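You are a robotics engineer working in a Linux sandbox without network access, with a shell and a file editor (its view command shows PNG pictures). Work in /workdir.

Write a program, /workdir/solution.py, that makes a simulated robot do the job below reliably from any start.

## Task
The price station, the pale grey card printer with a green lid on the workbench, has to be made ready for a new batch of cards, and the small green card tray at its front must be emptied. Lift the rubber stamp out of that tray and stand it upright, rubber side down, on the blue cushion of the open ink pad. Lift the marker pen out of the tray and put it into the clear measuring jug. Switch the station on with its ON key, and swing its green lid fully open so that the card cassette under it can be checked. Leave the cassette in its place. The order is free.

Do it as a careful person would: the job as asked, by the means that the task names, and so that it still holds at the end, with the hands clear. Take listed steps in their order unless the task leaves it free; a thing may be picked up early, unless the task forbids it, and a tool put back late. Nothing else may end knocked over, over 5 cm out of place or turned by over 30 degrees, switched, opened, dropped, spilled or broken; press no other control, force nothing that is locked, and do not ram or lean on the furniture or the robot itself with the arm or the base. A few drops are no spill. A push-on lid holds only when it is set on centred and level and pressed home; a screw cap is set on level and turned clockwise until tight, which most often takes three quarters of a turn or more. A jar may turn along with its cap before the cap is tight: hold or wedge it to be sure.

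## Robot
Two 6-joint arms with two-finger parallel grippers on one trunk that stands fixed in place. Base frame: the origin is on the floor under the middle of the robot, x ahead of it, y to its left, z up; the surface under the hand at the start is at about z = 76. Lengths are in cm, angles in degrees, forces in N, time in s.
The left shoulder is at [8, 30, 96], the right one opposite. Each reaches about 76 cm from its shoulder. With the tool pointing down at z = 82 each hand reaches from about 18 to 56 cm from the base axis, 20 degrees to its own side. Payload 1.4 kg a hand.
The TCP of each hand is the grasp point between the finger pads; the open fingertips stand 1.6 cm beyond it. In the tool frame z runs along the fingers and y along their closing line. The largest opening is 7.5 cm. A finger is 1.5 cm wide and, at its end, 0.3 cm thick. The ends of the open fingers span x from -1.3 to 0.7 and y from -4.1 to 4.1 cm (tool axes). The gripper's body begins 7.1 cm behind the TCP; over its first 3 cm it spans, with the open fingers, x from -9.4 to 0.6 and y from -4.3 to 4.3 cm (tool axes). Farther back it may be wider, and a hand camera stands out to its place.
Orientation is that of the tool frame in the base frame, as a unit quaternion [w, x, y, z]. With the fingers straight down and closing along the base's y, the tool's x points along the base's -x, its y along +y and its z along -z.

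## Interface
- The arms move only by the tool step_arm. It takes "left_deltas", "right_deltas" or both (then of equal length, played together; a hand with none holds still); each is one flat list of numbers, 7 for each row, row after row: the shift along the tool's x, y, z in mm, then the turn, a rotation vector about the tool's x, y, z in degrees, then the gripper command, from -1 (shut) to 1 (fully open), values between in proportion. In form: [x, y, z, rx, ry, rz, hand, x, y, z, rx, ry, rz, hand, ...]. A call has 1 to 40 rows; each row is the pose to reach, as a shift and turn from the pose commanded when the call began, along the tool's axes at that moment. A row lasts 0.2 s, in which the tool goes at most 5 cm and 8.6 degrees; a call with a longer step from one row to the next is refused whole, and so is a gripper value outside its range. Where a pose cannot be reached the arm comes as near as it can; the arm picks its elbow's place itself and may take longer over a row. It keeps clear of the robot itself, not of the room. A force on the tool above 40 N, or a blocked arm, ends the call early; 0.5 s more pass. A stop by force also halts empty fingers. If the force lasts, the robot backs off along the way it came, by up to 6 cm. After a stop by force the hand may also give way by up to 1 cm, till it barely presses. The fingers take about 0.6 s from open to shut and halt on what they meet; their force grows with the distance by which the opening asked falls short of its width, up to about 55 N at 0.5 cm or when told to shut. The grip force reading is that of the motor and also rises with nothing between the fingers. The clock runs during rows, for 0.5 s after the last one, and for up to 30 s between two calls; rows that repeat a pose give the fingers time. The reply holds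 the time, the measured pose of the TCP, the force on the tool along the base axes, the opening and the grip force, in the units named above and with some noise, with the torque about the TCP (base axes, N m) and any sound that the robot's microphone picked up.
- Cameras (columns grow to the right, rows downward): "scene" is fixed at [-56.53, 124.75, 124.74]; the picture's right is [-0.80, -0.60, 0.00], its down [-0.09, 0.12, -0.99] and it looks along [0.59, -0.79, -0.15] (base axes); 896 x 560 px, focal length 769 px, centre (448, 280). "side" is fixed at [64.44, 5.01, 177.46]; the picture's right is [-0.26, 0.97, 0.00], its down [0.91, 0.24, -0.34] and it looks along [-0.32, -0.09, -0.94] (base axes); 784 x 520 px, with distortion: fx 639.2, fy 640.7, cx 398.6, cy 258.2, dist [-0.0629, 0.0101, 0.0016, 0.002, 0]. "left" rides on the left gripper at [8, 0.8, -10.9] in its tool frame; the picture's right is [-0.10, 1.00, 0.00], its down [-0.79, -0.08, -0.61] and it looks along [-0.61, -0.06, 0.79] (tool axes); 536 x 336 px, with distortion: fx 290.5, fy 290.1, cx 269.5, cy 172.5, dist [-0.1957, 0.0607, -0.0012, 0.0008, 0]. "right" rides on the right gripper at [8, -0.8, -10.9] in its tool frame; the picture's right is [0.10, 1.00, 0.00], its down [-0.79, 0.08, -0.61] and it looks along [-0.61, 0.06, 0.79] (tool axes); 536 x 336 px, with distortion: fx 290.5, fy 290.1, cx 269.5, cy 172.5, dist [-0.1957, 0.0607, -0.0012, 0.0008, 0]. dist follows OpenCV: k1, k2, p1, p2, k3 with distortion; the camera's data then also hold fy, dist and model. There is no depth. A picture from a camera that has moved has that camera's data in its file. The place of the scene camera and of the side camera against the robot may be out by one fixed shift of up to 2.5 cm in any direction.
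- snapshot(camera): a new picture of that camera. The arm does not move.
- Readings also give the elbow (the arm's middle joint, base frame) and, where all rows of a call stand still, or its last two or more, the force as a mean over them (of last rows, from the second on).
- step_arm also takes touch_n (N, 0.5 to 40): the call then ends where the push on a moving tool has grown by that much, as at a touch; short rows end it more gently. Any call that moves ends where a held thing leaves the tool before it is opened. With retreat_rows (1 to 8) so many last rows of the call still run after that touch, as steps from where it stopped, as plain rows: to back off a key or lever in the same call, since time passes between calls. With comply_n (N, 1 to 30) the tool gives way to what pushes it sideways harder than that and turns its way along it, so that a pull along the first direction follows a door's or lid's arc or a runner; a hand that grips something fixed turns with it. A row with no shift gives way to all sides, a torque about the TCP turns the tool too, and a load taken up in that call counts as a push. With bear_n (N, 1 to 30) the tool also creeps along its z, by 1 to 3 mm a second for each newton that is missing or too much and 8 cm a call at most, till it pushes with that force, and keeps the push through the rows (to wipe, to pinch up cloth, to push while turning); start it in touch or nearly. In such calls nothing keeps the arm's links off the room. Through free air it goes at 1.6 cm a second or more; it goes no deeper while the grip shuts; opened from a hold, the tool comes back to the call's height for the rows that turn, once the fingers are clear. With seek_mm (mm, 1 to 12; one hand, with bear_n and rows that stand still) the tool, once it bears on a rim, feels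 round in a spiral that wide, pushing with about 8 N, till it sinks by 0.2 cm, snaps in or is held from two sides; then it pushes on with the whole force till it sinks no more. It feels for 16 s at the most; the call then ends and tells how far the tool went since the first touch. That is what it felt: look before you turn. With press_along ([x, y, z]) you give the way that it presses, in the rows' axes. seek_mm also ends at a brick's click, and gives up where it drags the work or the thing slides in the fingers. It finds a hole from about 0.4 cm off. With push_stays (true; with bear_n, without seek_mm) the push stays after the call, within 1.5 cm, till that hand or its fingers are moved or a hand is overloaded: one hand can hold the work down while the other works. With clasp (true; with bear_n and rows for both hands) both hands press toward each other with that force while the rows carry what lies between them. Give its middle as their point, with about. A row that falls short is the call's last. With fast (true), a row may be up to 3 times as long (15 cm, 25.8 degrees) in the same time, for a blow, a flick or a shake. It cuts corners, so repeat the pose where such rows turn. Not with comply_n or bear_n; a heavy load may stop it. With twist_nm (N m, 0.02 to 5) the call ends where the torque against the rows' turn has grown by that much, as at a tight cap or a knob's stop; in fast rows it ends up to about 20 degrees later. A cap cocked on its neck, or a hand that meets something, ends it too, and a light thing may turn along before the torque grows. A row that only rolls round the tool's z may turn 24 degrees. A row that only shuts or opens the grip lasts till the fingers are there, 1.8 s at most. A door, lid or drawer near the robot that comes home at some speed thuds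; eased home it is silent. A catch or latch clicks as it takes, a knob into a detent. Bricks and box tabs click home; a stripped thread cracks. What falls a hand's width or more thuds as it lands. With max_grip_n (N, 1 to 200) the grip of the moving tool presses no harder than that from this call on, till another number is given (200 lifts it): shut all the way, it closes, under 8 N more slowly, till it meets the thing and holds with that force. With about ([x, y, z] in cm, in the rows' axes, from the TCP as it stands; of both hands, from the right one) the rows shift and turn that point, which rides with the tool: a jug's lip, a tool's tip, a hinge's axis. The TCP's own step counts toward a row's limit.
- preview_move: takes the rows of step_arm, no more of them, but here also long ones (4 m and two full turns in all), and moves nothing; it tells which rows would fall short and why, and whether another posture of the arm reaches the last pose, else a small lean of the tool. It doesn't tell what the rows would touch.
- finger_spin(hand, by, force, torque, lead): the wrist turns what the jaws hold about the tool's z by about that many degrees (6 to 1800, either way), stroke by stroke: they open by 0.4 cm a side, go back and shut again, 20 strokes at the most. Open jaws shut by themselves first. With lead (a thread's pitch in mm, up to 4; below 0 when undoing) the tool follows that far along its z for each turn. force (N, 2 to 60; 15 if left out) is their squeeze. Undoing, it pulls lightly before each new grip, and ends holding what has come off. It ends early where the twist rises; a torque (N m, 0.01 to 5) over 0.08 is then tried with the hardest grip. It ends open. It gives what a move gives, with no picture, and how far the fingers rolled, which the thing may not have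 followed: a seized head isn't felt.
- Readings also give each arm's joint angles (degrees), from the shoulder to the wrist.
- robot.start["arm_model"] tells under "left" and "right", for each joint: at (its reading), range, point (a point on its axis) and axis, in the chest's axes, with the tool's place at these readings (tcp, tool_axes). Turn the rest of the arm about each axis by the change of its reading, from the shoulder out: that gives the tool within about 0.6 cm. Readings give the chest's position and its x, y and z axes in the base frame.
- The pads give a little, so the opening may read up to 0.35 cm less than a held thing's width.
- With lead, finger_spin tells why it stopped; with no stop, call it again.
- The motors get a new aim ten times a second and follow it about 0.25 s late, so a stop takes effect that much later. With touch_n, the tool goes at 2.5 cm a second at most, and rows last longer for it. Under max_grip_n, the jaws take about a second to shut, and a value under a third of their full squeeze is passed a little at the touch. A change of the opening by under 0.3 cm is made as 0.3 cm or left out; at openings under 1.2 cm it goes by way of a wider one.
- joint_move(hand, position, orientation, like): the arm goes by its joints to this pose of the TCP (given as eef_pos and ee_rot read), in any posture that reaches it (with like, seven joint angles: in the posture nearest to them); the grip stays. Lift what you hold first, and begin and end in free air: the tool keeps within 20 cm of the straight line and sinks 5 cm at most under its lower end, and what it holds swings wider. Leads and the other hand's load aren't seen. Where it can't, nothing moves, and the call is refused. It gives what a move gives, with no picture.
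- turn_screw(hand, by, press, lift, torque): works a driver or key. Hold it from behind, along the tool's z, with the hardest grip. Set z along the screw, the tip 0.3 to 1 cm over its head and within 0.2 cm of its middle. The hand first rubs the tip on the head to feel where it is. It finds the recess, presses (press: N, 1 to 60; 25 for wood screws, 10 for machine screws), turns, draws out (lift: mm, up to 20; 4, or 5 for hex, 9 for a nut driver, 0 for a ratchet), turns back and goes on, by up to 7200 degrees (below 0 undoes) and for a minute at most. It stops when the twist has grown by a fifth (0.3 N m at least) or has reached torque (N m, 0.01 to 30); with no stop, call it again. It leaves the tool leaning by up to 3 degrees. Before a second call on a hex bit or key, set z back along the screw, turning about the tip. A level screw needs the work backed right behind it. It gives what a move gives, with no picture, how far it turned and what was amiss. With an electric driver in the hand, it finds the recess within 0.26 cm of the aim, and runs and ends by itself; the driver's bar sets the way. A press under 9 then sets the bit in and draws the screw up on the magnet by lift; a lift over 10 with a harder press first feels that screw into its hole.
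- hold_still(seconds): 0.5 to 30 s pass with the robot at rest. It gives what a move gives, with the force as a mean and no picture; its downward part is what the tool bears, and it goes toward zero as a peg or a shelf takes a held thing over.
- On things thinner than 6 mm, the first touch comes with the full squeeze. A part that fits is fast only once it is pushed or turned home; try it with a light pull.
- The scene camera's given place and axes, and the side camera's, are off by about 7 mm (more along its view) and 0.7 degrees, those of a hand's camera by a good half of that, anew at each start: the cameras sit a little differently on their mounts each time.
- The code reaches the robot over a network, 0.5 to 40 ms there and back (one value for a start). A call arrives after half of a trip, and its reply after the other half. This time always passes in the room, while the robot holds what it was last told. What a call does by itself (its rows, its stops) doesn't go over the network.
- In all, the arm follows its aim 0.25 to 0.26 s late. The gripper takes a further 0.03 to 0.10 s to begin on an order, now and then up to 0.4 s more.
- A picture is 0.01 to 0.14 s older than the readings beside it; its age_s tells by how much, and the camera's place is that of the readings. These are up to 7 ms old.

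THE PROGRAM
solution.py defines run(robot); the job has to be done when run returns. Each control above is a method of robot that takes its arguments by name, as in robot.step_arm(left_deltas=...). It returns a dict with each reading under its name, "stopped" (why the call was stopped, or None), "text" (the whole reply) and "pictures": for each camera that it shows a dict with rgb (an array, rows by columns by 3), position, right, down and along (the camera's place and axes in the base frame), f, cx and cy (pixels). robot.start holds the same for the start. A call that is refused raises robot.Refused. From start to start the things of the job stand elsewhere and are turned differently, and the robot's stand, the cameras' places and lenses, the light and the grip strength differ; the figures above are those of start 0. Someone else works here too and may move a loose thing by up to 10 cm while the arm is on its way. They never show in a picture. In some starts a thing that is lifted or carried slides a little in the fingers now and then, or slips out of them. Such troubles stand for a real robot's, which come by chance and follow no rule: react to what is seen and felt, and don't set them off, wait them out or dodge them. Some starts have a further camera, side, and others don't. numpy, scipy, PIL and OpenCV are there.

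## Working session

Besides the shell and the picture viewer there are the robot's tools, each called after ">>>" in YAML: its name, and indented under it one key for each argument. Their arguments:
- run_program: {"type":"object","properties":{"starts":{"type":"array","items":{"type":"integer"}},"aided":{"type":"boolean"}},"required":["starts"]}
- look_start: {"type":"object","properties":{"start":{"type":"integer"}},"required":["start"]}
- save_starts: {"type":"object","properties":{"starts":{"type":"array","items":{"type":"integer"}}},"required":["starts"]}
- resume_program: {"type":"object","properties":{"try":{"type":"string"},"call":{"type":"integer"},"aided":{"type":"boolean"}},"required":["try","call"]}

Start 0 reads:
clock: 0.0
left_eef_pos: [39.72, 29.97, 88.56]
left_ee_rot: [0.001, 0.004, 1.0, 0.004]
left_ft_force: [0.5, -1.0, -0.1]
left_wrist_torque: [0.0, -0.01, 0.03]
left_gripper_width: 7.51
left_finger_force: 0.1
left_joint angles: [0.3, 26.6, 0.0, 93.3, 60.0, 90.4, -0.2]
left_elbow: [19.8, 29.89, 119.61]
right_eef_pos: [39.76, -29.93, 88.41]
right_ee_rot: [0.001, -0.005, 1.0, -0.002]
right_ft_force: [0.0, 0.7, 0.8]
right_wrist_torque: [0.02, -0.01, 0.02]
right_gripper_width: 7.51
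right_finger_force: 0.1
right_joint angles: [0.3, 26.8, 0.0, 93.3, 59.8, 90.2, -0.3]
right_elbow: [19.9, -29.92, 119.6]
chest position: [-0.01, 0.01, 96.0]
chest axes: [[1.0, 0.0, 0.0], [0.0, 1.0, 0.0], [0.0, 0.0, 1.0]]
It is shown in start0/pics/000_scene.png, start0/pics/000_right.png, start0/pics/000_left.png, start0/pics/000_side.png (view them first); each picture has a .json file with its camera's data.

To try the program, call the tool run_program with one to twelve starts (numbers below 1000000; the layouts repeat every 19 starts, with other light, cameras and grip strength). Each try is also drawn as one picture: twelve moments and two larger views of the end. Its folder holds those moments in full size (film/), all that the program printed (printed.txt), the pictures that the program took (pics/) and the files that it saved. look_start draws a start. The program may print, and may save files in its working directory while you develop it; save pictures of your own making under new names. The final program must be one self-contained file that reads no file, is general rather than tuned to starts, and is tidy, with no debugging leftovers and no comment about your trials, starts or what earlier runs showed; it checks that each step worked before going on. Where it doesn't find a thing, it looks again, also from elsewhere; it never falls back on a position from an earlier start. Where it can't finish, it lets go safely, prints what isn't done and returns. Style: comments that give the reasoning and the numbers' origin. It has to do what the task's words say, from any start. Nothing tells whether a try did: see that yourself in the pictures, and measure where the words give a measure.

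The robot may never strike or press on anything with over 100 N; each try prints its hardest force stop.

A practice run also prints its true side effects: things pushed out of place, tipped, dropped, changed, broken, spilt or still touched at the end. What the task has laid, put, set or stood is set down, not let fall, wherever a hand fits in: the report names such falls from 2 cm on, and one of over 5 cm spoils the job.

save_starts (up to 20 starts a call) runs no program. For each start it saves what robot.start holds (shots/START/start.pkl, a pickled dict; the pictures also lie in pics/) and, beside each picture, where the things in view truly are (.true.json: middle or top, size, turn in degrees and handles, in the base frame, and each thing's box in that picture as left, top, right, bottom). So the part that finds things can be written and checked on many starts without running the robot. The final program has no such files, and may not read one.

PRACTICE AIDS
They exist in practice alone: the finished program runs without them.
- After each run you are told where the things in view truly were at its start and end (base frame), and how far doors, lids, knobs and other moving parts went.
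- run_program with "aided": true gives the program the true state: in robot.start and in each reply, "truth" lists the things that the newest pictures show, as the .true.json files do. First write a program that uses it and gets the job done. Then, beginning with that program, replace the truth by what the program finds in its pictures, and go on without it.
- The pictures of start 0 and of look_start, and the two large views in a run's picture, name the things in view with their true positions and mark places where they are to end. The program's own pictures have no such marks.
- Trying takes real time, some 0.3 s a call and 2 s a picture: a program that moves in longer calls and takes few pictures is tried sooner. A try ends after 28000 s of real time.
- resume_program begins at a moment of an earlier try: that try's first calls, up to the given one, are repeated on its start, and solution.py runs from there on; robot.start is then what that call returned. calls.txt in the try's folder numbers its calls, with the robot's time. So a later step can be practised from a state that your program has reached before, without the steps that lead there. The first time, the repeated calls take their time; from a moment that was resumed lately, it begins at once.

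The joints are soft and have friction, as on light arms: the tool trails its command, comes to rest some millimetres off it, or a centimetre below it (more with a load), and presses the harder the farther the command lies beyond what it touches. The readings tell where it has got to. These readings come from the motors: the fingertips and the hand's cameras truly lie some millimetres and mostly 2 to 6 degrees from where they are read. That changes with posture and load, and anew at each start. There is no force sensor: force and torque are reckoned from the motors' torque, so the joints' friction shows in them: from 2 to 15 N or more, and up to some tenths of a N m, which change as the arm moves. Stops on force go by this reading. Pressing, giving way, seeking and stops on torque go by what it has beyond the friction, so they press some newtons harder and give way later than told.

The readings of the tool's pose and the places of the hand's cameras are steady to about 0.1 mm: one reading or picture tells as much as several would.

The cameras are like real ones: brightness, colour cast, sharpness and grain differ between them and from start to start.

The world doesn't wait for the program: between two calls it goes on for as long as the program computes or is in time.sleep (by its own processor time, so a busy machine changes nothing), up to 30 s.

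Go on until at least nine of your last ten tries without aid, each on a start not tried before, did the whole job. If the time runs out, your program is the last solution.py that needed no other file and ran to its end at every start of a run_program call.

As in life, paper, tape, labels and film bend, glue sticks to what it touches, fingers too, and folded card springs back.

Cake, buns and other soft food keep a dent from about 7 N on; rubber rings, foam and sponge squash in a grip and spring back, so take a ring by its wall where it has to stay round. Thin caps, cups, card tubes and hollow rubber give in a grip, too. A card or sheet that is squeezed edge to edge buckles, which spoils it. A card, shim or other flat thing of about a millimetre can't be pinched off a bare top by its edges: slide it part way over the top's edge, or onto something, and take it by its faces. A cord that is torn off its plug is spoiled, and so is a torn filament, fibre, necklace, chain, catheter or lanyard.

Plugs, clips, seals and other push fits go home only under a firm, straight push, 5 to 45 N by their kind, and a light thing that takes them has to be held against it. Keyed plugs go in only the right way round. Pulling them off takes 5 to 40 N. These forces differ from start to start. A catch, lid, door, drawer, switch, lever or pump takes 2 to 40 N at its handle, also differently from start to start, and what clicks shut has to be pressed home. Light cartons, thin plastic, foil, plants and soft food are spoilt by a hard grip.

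```bash
cd /workdir; ls -laR . | head -50; cat start0/pics/*.json; nproc; free -g; python3 -c "import cv2, scipy, numpy; print(cv2.__version__, scipy.__version__, numpy.__version__)"; python3 --version; pip list 2>/dev/null | head -50
```

```text
.:
total 16
drwxr-xr-x  4 agent agent 4096 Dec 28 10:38 .
drwxr-xr-x 22 root  root  4096 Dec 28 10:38 ..
drwxr-xr-x  2 agent agent 4096 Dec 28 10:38 pics
drwxr-xr-x  3 agent agent 4096 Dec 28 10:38 start0

./pics:
total 8
drwxr-xr-x 2 agent agent 4096 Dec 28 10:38 .
drwxr-xr-x 4 agent agent 4096 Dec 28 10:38 ..

./start0:
total 12
drwxr-xr-x 3 agent agent 4096 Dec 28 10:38 .
drwxr-xr-x 4 agent agent 4096 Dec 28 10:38 ..
drwxr-xr-x 2 agent agent 4096 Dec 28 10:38 pics

./start0/pics:
total 1732
drwxr-xr-x 2 agent agent   4096 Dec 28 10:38 .
drwxr-xr-x 3 agent agent   4096 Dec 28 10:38 ..
-rw-r--r-- 1 agent agent    272 Jan  1  1970 000_left.json
-rw-r--r-- 1 agent agent 231949 Jan  1  1970 000_left.png
-rw-r--r-- 1 agent agent    275 Jan  1  1970 000_right.json
-rw-r--r-- 1 agent agent 205827 Jan  1  1970 000_right.png
-rw-r--r-- 1 agent agent    199 Jan  1  1970 000_scene.json
-rw-r--r-- 1 agent agent 736908 Jan  1  1970 000_scene.png
-rw-r--r-- 1 agent agent    271 Jan  1  1970 000_side.json
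-rw-r--r-- 1 agent agent 566092 Jan  1  1970 000_side.png
{"position": [31.69, 30.77, 99.45], "right": [0.1081, 0.9941, 0.0072], "down": [0.785, -0.0898, 0.6129], "along": [0.61, -0.0606, -0.7901], "f": 290.5, "cx": 269.5, "cy": 172.5, "fy": 290.1, "dist": [-0.1957, 0.0607, -0.0012, 0.0008, 0], "model": "radial", "age_s": 0.116}{"position": [31.75, -30.77, 99.33], "right": [-0.1072, 0.9943, -0.004], "down": [0.7855, 0.0872, 0.6128], "along": [0.6095, 0.0626, -0.7903], "f": 290.5, "cx": 269.5, "cy": 172.5, "fy": 290.1, "dist": [-0.1957, 0.0607, -0.0012, 0.0008, 0], "model": "radial", "age_s": 0.116}{"position": [-56.53, 124.75, 124.74], "right": [-0.8034, -0.5955, 0.0], "down": [-0.0901, 0.1215, -0.9885], "along": [0.5886, -0.7941, -0.1513], "f": 769.3, "cx": 448.0, "cy": 280.0, "age_s": 0.106}{"position": [64.44, 5.01, 177.46], "right": [-0.2593, 0.9658, 0.0], "down": [0.9097, 0.2442, -0.3358], "along": [-0.3243, -0.0871, -0.9419], "f": 639.2, "cx": 398.6, "cy": 258.2, "fy": 640.7, "dist": [-0.0629, 0.0101, 0.0016, 0.002, 0], "model": "radial", "age_s": 0.11}2
               total        used        free      shared  buff/cache   available
Mem:               3           0           3           0           0           3
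Swap:              0           0           0
4.12.0 1.16.1 2.3.5
Python 3.13.15
```

View /workdir/start0/pics/000_scene.png

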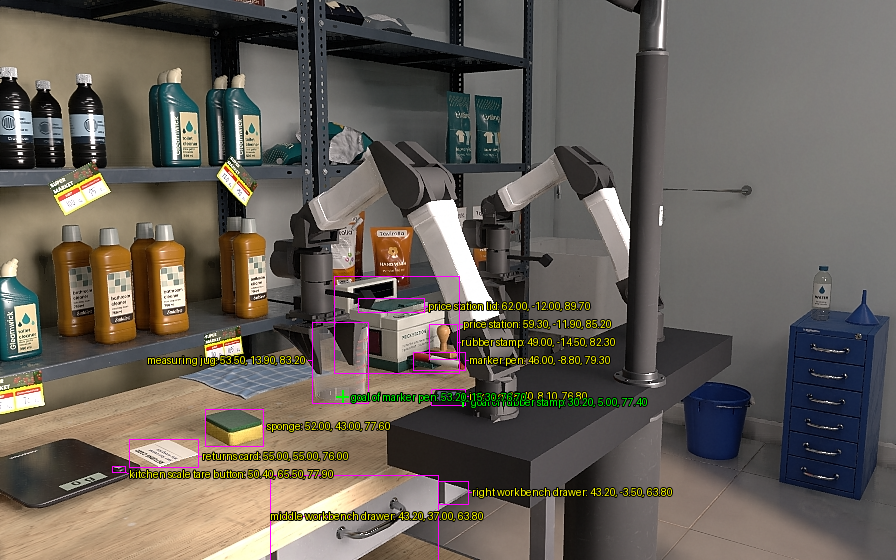

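View /workdir/start0/pics/000_side.png

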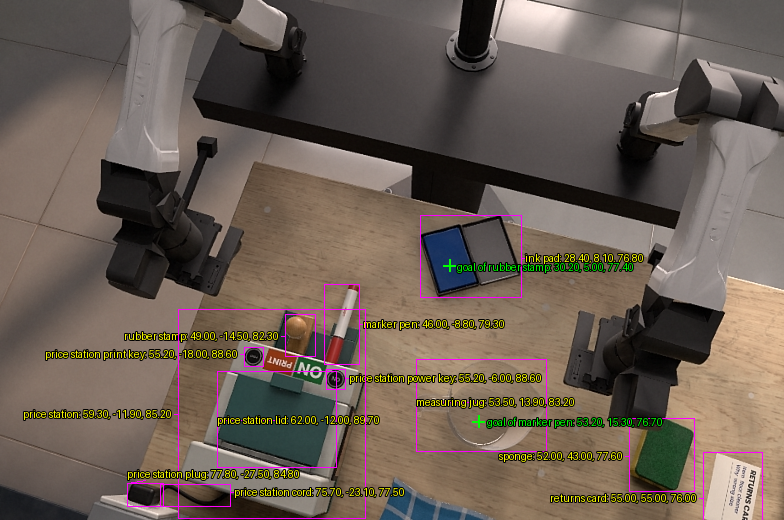

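View /workdir/start0/pics/000_left.png

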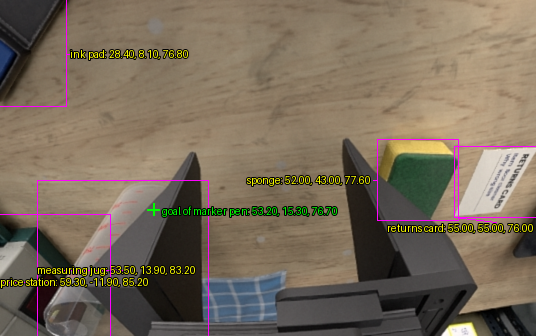

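View /workdir/start0/pics/000_right.png

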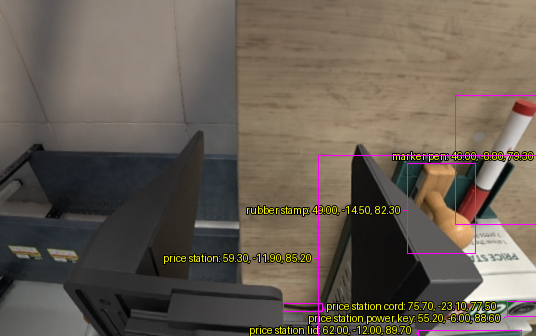

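>>> save_starts:
  starts: [0,1,2,3,4,5,6,7,8,9,10,11,12,13,14,15,16,17,18]

```text
shots/0: start.pkl, pics/000_scene.true.json, pics/000_right.true.json, pics/000_left.true.json, pics/000_side.true.json
shots/1: start.pkl, pics/000_scene.true.json, pics/000_right.true.json, pics/000_left.true.json, pics/000_side.true.json
shots/2: start.pkl, pics/000_scene.true.json, pics/000_right.true.json, pics/000_left.true.json, pics/000_side.true.json
shots/3: start.pkl, pics/000_scene.true.json, pics/000_right.true.json, pics/000_left.true.json, pics/000_side.true.json
shots/4: start.pkl, pics/000_scene.true.json, pics/000_right.true.json, pics/000_left.true.json, pics/000_side.true.json
shots/5: start.pkl, pics/000_scene.true.json, pics/000_right.true.json, pics/000_left.true.json, pics/000_side.true.json
shots/6: start.pkl, pics/000_scene.true.json, pics/000_right.true.json, pics/000_left.true.json, pics/000_side.true.json
shots/7: start.pkl, pics/000_scene.true.json, pics/000_right.true.json, pics/000_left.true.json, pics/000_side.true.json
shots/8: start.pkl, pics/000_scene.true.json, pics/000_right.true.json, pics/000_left.true.json, pics/000_side.true.json
shots/9: start.pkl, pics/000_scene.true.json, pics/000_right.true.json, pics/000_left.true.json, pics/000_side.true.json
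shots/10: start.pkl, pics/000_scene.true.json, pics/000_right.true.json, pics/000_left.true.json, pics/000_side.true.json
shots/11: start.pkl, pics/000_scene.true.json, pics/000_right.true.json, pics/000_left.true.json, pics/000_side.true.json
shots/12: start.pkl, pics/000_scene.true.json, pics/000_right.true.json, pics/000_left.true.json, pics/000_side.true.json
shots/13: start.pkl, pics/000_scene.true.json, pics/000_right.true.json, pics/000_left.true.json, pics/000_side.true.json
shots/14: start.pkl, pics/000_scene.true.json, pics/000_right.true.json, pics/000_left.true.json, pics/000_side.true.json
shots/15: start.pkl, pics/000_scene.true.json, pics/000_right.true.json, pics/000_left.true.json, pics/000_side.true.json
shots/16: start.pkl, pics/000_scene.true.json, pics/000_right.true.json, pics/000_left.true.json, pics/000_side.true.json
shots/17: start.pkl, pics/000_scene.true.json, pics/000_right.true.json, pics/000_left.true.json, pics/000_side.true.json
shots/18: start.pkl, pics/000_scene.true.json, pics/000_right.true.json, pics/000_left.true.json, pics/000_side.true.json
```

```bash
cd /workdir; ls -la shots/0 shots/0/pics; cat shots/0/pics/000_side.true.json; echo; cat shots/0/pics/000_scene.true.json; python3 -c "
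import pickle
d=pickle.load(open('shots/0/start.pkl','rb'))
def show(d,ind=0):
    for k,v in d.items():
        if isinstance(v,dict):
            print(' '*ind,k); show(v,ind+2)
        elif hasattr(v,'shape'): print(' '*ind,k,v.shape, v.dtype)
        else: print(' '*ind,k,repr(v))
show(d)
"
```

```text
shots/0:
total 3740
drwxr-xr-x  3 agent agent    4096 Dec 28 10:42 .
drwxr-xr-x 21 agent agent    4096 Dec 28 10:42 ..
drwxr-xr-x  2 agent agent    4096 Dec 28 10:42 pics
-rw-r--r--  1 agent agent 3814274 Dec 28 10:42 start.pkl

shots/0/pics:
total 1736
drwxr-xr-x 2 agent agent   4096 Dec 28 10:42 .
drwxr-xr-x 3 agent agent   4096 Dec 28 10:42 ..
-rw-r--r-- 1 agent agent    272 Jan  1  1970 000_left.json
-rw-r--r-- 1 agent agent 230296 Jan  1  1970 000_left.png
-rw-r--r-- 1 agent agent   2716 Jan  1  1970 000_left.true.json
-rw-r--r-- 1 agent agent    275 Jan  1  1970 000_right.json
-rw-r--r-- 1 agent agent 205886 Jan  1  1970 000_right.png
-rw-r--r-- 1 agent agent   2747 Jan  1  1970 000_right.true.json
-rw-r--r-- 1 agent agent    199 Jan  1  1970 000_scene.json
-rw-r--r-- 1 agent agent 731479 Jan  1  1970 000_scene.png
-rw-r--r-- 1 agent agent   2893 Jan  1  1970 000_scene.true.json
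-rw-r--r-- 1 agent agent    271 Jan  1  1970 000_side.json
-rw-r--r-- 1 agent agent 557722 Jan  1  1970 000_side.png
-rw-r--r-- 1 agent agent   2922 Jan  1  1970 000_side.true.json
{"time_s": 0.0, "things": [{"name": "rubber stamp", "centre": [49.0, -14.5, 82.3], "size": [6.2, 3.2, 7.8], "yaw": 0.0, "tilt": 0, "foot_top_z": [78.4, 86.2], "handles": [[49.0, -14.5, 84.5]], "box": [285, 314, 315, 356]}, {"name": "pad", "top": [30.2, 5.0, 77.4], "size": [9.6, 5.8], "yaw": 30.0}, {"name": "marker pen", "centre": [46.0, -8.8, 79.3], "size": [13.5, 2.0, 1.8], "yaw": 0.0, "tilt": 1, "foot_top_z": [78.3, 80.3], "box": [324, 284, 359, 364]}, {"name": "measuring jug", "centre": [53.5, 13.9, 83.2], "size": [17.3, 12.0, 14.5], "yaw": -77.0, "tilt": 0, "foot_top_z": [76.0, 90.5], "handles": [[55.3, 6.0, 84.0]], "box": [416, 359, 546, 451]}, {"name": "price station power key", "centre": [55.2, -6.0, 88.6], "handles": [[55.2, -6.0, 88.7]], "moves": "slides", "axis": [0.0, 0.0, -1.0], "now": -0.0, "shut_open": [0.0, 0.2], "box": [326, 369, 345, 389]}, {"name": "price station lid", "centre": [62.0, -12.0, 89.7], "handles": [[57.2, -12.0, 90.3]], "moves": "turns", "axis": [0.0, 1.0, 0.0], "pivot": [66.8, -12.0, 89.7], "now": -0.0, "shut_open": [0.0, 92.0], "box": [217, 371, 336, 467]}, {"name": "price station print key", "centre": [55.2, -18.0, 88.6], "handles": [[55.2, -18.0, 88.7]], "moves": "slides", "axis": [0.0, 0.0, -1.0], "now": -0.0, "shut_open": [0.0, 0.2], "box": [244, 347, 263, 366]}, {"name": "sponge", "centre": [52.0, 43.0, 77.6], "corners": [[56.9, 45.2, 76.3], [48.1, 46.7, 76.3], [47.1, 40.8, 77.7], [55.9, 39.3, 78.9]], "top_z": 79.2, "box": [629, 418, 694, 491]}, {"name": "middle workbench drawer", "centre": [43.2, 37.0, 63.8], "handles": [[22.1, 37.0, 65.8]], "moves": "slides",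 "axis": [-1.0, 0.0, 0.0], "now": 0.0, "shut_open": [0.0, 47.5]}, {"name": "ink pad", "centre": [28.4, 8.1, 76.8], "size": [11.0, 14.4, 1.6], "yaw": 30.0, "tilt": 0, "foot_top_z": [76.0, 77.6], "box": [420, 215, 521, 297]}, {"name": "price station", "centre": [59.3, -11.9, 85.2], "size": [18.2, 27.4, 18.5], "yaw": -90.0, "tilt": 0, "foot_top_z": [76.0, 94.5], "box": [178, 309, 365, 518]}, {"name": "returns card", "centre": [55.0, 55.0, 76.0], "size": [10.0, 7.0, 0.1], "yaw": -5.0, "tilt": 0, "foot_top_z": [76.0, 76.1], "box": [703, 452, 762, 530]}, {"name": "right workbench drawer", "centre": [43.2, -3.5, 63.8], "handles": [[22.1, -3.5, 65.8]], "moves": "slides", "axis": [-1.0, 0.0, 0.0], "now": 0.0, "shut_open": [0.0, 47.5]}, {"name": "price station plug", "centre": [77.8, -27.5, 84.8], "size": [3.6, 4.0, 4.3], "yaw": -90.0, "tilt": 90, "foot_top_z": [82.8, 86.8], "box": [127, 483, 163, 506]}, {"name": "price station cord", "centre": [75.7, -23.1, 77.5], "corners": [[77.1, -27.2, 80.5], [73.1, -16.0, 77.6], [73.1, -16.0, 77.6], [76.0, -27.7, 77.2]], "top_z": 81.8, "box": [160, 484, 230, 506]}, {"name": "kitchen scale tare button", "centre": [50.4, 65.5, 77.9], "handles": [[50.4, 65.5, 78.1]], "moves": "slides", "axis": [0.0, 0.0, -1.0], "now": -0.0, "shut_open": [0.0, 0.2]}]}
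{"time_s": 0.0, "things": [{"name": "rubber stamp", "centre": [49.0, -14.5, 82.3], "size": [6.2, 3.2, 7.8], "yaw": 0.0, "tilt": 0, "foot_top_z": [78.4, 86.2], "handles": [[49.0, -14.5, 84.5]], "box": [429, 324, 457, 359]}, {"name": "pad", "top": [30.2, 5.0, 77.4], "size": [9.6, 5.8], "yaw": 30.0}, {"name": "marker pen", "centre": [46.0, -8.8, 79.3], "size": [13.5, 2.0, 1.8], "yaw": 0.0, "tilt": 1, "foot_top_z": [78.3, 80.3], "box": [413, 352, 465, 370]}, {"name": "measuring jug", "centre": [53.5, 13.9, 83.2], "size": [17.3, 12.0, 14.5], "yaw": -77.0, "tilt": 0, "foot_top_z": [76.0, 90.5], "handles": [[55.3, 6.0, 84.0]], "box": [312, 322, 368, 403]}, {"name": "price station power key", "centre": [55.2, -6.0, 88.6], "handles": [[55.2, -6.0, 88.7]], "moves": "slides", "axis": [0.0, 0.0, -1.0], "now": -0.0, "shut_open": [0.0, 0.2]}, {"name": "price station lid", "centre": [62.0, -12.0, 89.7], "handles": [[57.2, -12.0, 90.3]], "moves": "turns", "axis": [0.0, 1.0, 0.0], "pivot": [66.8, -12.0, 89.7], "now": -0.0, "shut_open": [0.0, 92.0], "box": [358, 298, 424, 312]}, {"name": "price station print key", "centre": [55.2, -18.0, 88.6], "handles": [[55.2, -18.0, 88.7]], "moves": "slides", "axis": [0.0, 0.0, -1.0], "now": -0.0, "shut_open": [0.0, 0.2]}, {"name": "sponge", "centre": [52.0, 43.0, 77.6], "corners": [[56.9, 45.2, 76.3], [48.1, 46.7, 76.3], [47.1, 40.8, 77.7], [55.9, 39.3, 78.9]], "top_z": 79.2, "box": [205, 409, 263, 446]}, {"name": "middle workbench drawer", "centre": [43.2, 37.0, 63.8], "handles": [[22.1, 37.0, 65.8]], "moves": "slides", "axis": [-1.0, 0.0, 0.0], "now": 0.0, "shut_open": [0.0, 47.5], "box": [270, 475, 438, 560]}, {"name": "ink pad", "centre": [28.4, 8.1, 76.8], "size": [11.0, 14.4, 1.6], "yaw": 30.0, "tilt": 0, "foot_top_z": [76.0, 77.6], "box": [431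, 389, 465, 405]}, {"name": "price station", "centre": [59.3, -11.9, 85.2], "size": [18.2, 27.4, 18.5], "yaw": -90.0, "tilt": 0, "foot_top_z": [76.0, 94.5], "box": [334, 276, 459, 373]}, {"name": "returns card", "centre": [55.0, 55.0, 76.0], "size": [10.0, 7.0, 0.1], "yaw": -5.0, "tilt": 0, "foot_top_z": [76.0, 76.1], "box": [129, 439, 198, 467]}, {"name": "right workbench drawer", "centre": [43.2, -3.5, 63.8], "handles": [[22.1, -3.5, 65.8]], "moves": "slides", "axis": [-1.0, 0.0, 0.0], "now": 0.0, "shut_open": [0.0, 47.5], "box": [438, 481, 468, 504]}, {"name": "price station plug", "centre": [77.8, -27.5, 84.8], "size": [3.6, 4.0, 4.3], "yaw": -90.0, "tilt": 90, "foot_top_z": [82.8, 86.8]}, {"name": "price station cord", "centre": [75.7, -23.1, 77.5], "corners": [[77.1, -27.2, 80.5], [73.1, -16.0, 77.6], [73.1, -16.0, 77.6], [76.0, -27.7, 77.2]], "top_z": 81.8}, {"name": "kitchen scale tare button", "centre": [50.4, 65.5, 77.9], "handles": [[50.4, 65.5, 78.1]], "moves": "slides", "axis": [0.0, 0.0, -1.0], "now": -0.0, "shut_open": [0.0, 0.2], "box": [112, 466, 125, 472]}]} stopped None
 text 'clock: 0.0\nleft_eef_pos: [39.72, 29.97, 88.56]\nleft_ee_rot: [0.001, 0.004, 1.0, 0.004]\nleft_ft_force: [0.5, -1.0, -0.1]\nleft_wrist_torque: [0.0, -0.01, 0.03]\nleft_gripper_width: 7.51\nleft_finger_force: 0.1\nleft_joint angles: [0.3, 26.6, 0.0, 93.3, 60.0, 90.4, -0.2]\nleft_elbow: [19.8, 29.89, 119.61]\nright_eef_pos: [39.76, -29.93, 88.41]\nright_ee_rot: [0.001, -0.005, 1.0, -0.002]\nright_ft_force: [0.0, 0.7, 0.8]\nright_wrist_torque: [0.02, -0.01, 0.02]\nright_gripper_width: 7.51\nright_finger_force: 0.1\nright_joint angles: [0.3, 26.8, 0.0, 93.3, 59.8, 90.2, -0.3]\nright_elbow: [19.9, -29.92, 119.6]\nchest position: [-0.01, 0.01, 96.0]\nchest axes: [[1.0, 0.0, 0.0], [0.0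, 1.0, 0.0], [0.0, 0.0, 1.0]]'
 clock 0.0
 left_eef_pos [39.72, 29.97, 88.56]
 left_ee_rot [0.001, 0.004, 1.0, 0.004]
 left_ft_force [0.5, -1.0, -0.1]
 left_wrist_torque [0.0, -0.01, 0.03]
 left_gripper_width 7.51
 left_finger_force 0.1
 left_joint angles [0.3, 26.6, 0.0, 93.3, 60.0, 90.4, -0.2]
 left_elbow [19.8, 29.89, 119.61]
 right_eef_pos [39.76, -29.93, 88.41]
 right_ee_rot [0.001, -0.005, 1.0, -0.002]
 right_ft_force [0.0, 0.7, 0.8]
 right_wrist_torque [0.02, -0.01, 0.02]
 right_gripper_width 7.51
 right_finger_force 0.1
 right_joint angles [0.3, 26.8, 0.0, 93.3, 59.8, 90.2, -0.3]
 right_elbow [19.9, -29.92, 119.6]
 chest position [-0.01, 0.01, 96.0]
 chest axes [[1.0, 0.0, 0.0], [0.0, 1.0, 0.0], [0.0, 0.0, 1.0]]
 pictures
   scene
     position (3,) float64
     right (3,) float64
     down (3,) float64
     along (3,) float64
     f 769.3
     cx 448.0
     cy 280.0
     age_s 0.106
     rgb (560, 896, 3) uint8
   right
     position (3,) float64
     right (3,) float64
     down (3,) float64
     along (3,) float64
     f 290.5
     cx 269.5
     cy 172.5
     fy 290.1
     dist (5,) float64
     model 'radial'
     age_s 0.116
     rgb (336, 536, 3) uint8
   left
     position (3,) float64
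     right (3,) float64
     down (3,) float64
     along (3,) float64
     f 290.5
     cx 269.5
     cy 172.5
     fy 290.1
     dist (5,) float64
     model 'radial'
     age_s 0.116
     rgb (336, 536, 3) uint8
   side
     position (3,) float64
     right (3,) float64
     down (3,) float64
     along (3,) float64
     f 639.2
     cx 398.6
     cy 258.2
     fy 640.7
     dist (5,) float64
     model 'radial'
     age_s 0.11
     rgb (520, 784, 3) uint8
 arm_model
   left
     at [0.29, 26.6, 0.0, 93.3, 59.97, 90.38, -0.24]
     range [[-148.0, 173.0], [-88.0, 118.0], [0.0, 0.0], [2.0, 175.0], [-88.0, 88.0], [2.0, 178.0], [-118.0, 118.0]]
     point [[6.0, 30.0, -4.09], [8.0, 29.99, 0.0], [8.0, 29.99, 0.0], [19.82, 29.93, 23.61], [44.05, 29.8, 16.59], [48.02, 29.79, 9.2], [44.07, 29.83, 5.66]]
     axis [[0.0, 0.0, -1.0], [0.0051, 1.0, 0.0], [0.0, 0.0, 0.0], [0.0051, 1.0, 0.0], [0.0051, 1.0, 0.0], [1.0, -0.0051, 0.0022], [-0.0022, -0.0066, 1.0]]
     slides [False, False, False, False, False, False, False]
     tcp [39.7, 29.96, -7.45]
     tool_axes [[-1.0, 0.0093, -0.0022], [0.0093, 0.9999, 0.0066], [0.0022, 0.0066, -1.0]]
   right
     at [0.29, 26.84, 0.0, 93.26, 59.8, 90.25, -0.35]
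     range [[-148.0, 173.0], [-88.0, 118.0], [0.0, 0.0], [2.0, 175.0], [-88.0, 88.0], [2.0, 178.0], [-118.0, 118.0]]
     point [[6.0, -30.0, -4.09], [8.0, -29.99, 0.0], [8.0, -29.99, 0.0], [19.92, -29.93, 23.56], [44.12, -29.8, 16.46], [48.09, -29.78, 9.07], [44.14, -29.82, 5.53]]
     axis [[0.0, 0.0, 1.0], [-0.0051, 1.0, 0.0], [0.0, 0.0, 0.0], [-0.0051, 1.0, 0.0], [-0.0051, 1.0, 0.0], [-1.0, -0.0051, -0.0018], [0.0018, -0.0043, -1.0]]
     slides [False, False, False, False, False, False, False]
     tcp [39.77, -29.93, -7.58]
     tool_axes [[-0.9999, -0.0112, -0.0018], [-0.0112, 0.9999, -0.0044], [0.0018, -0.0043, -1.0]]
```

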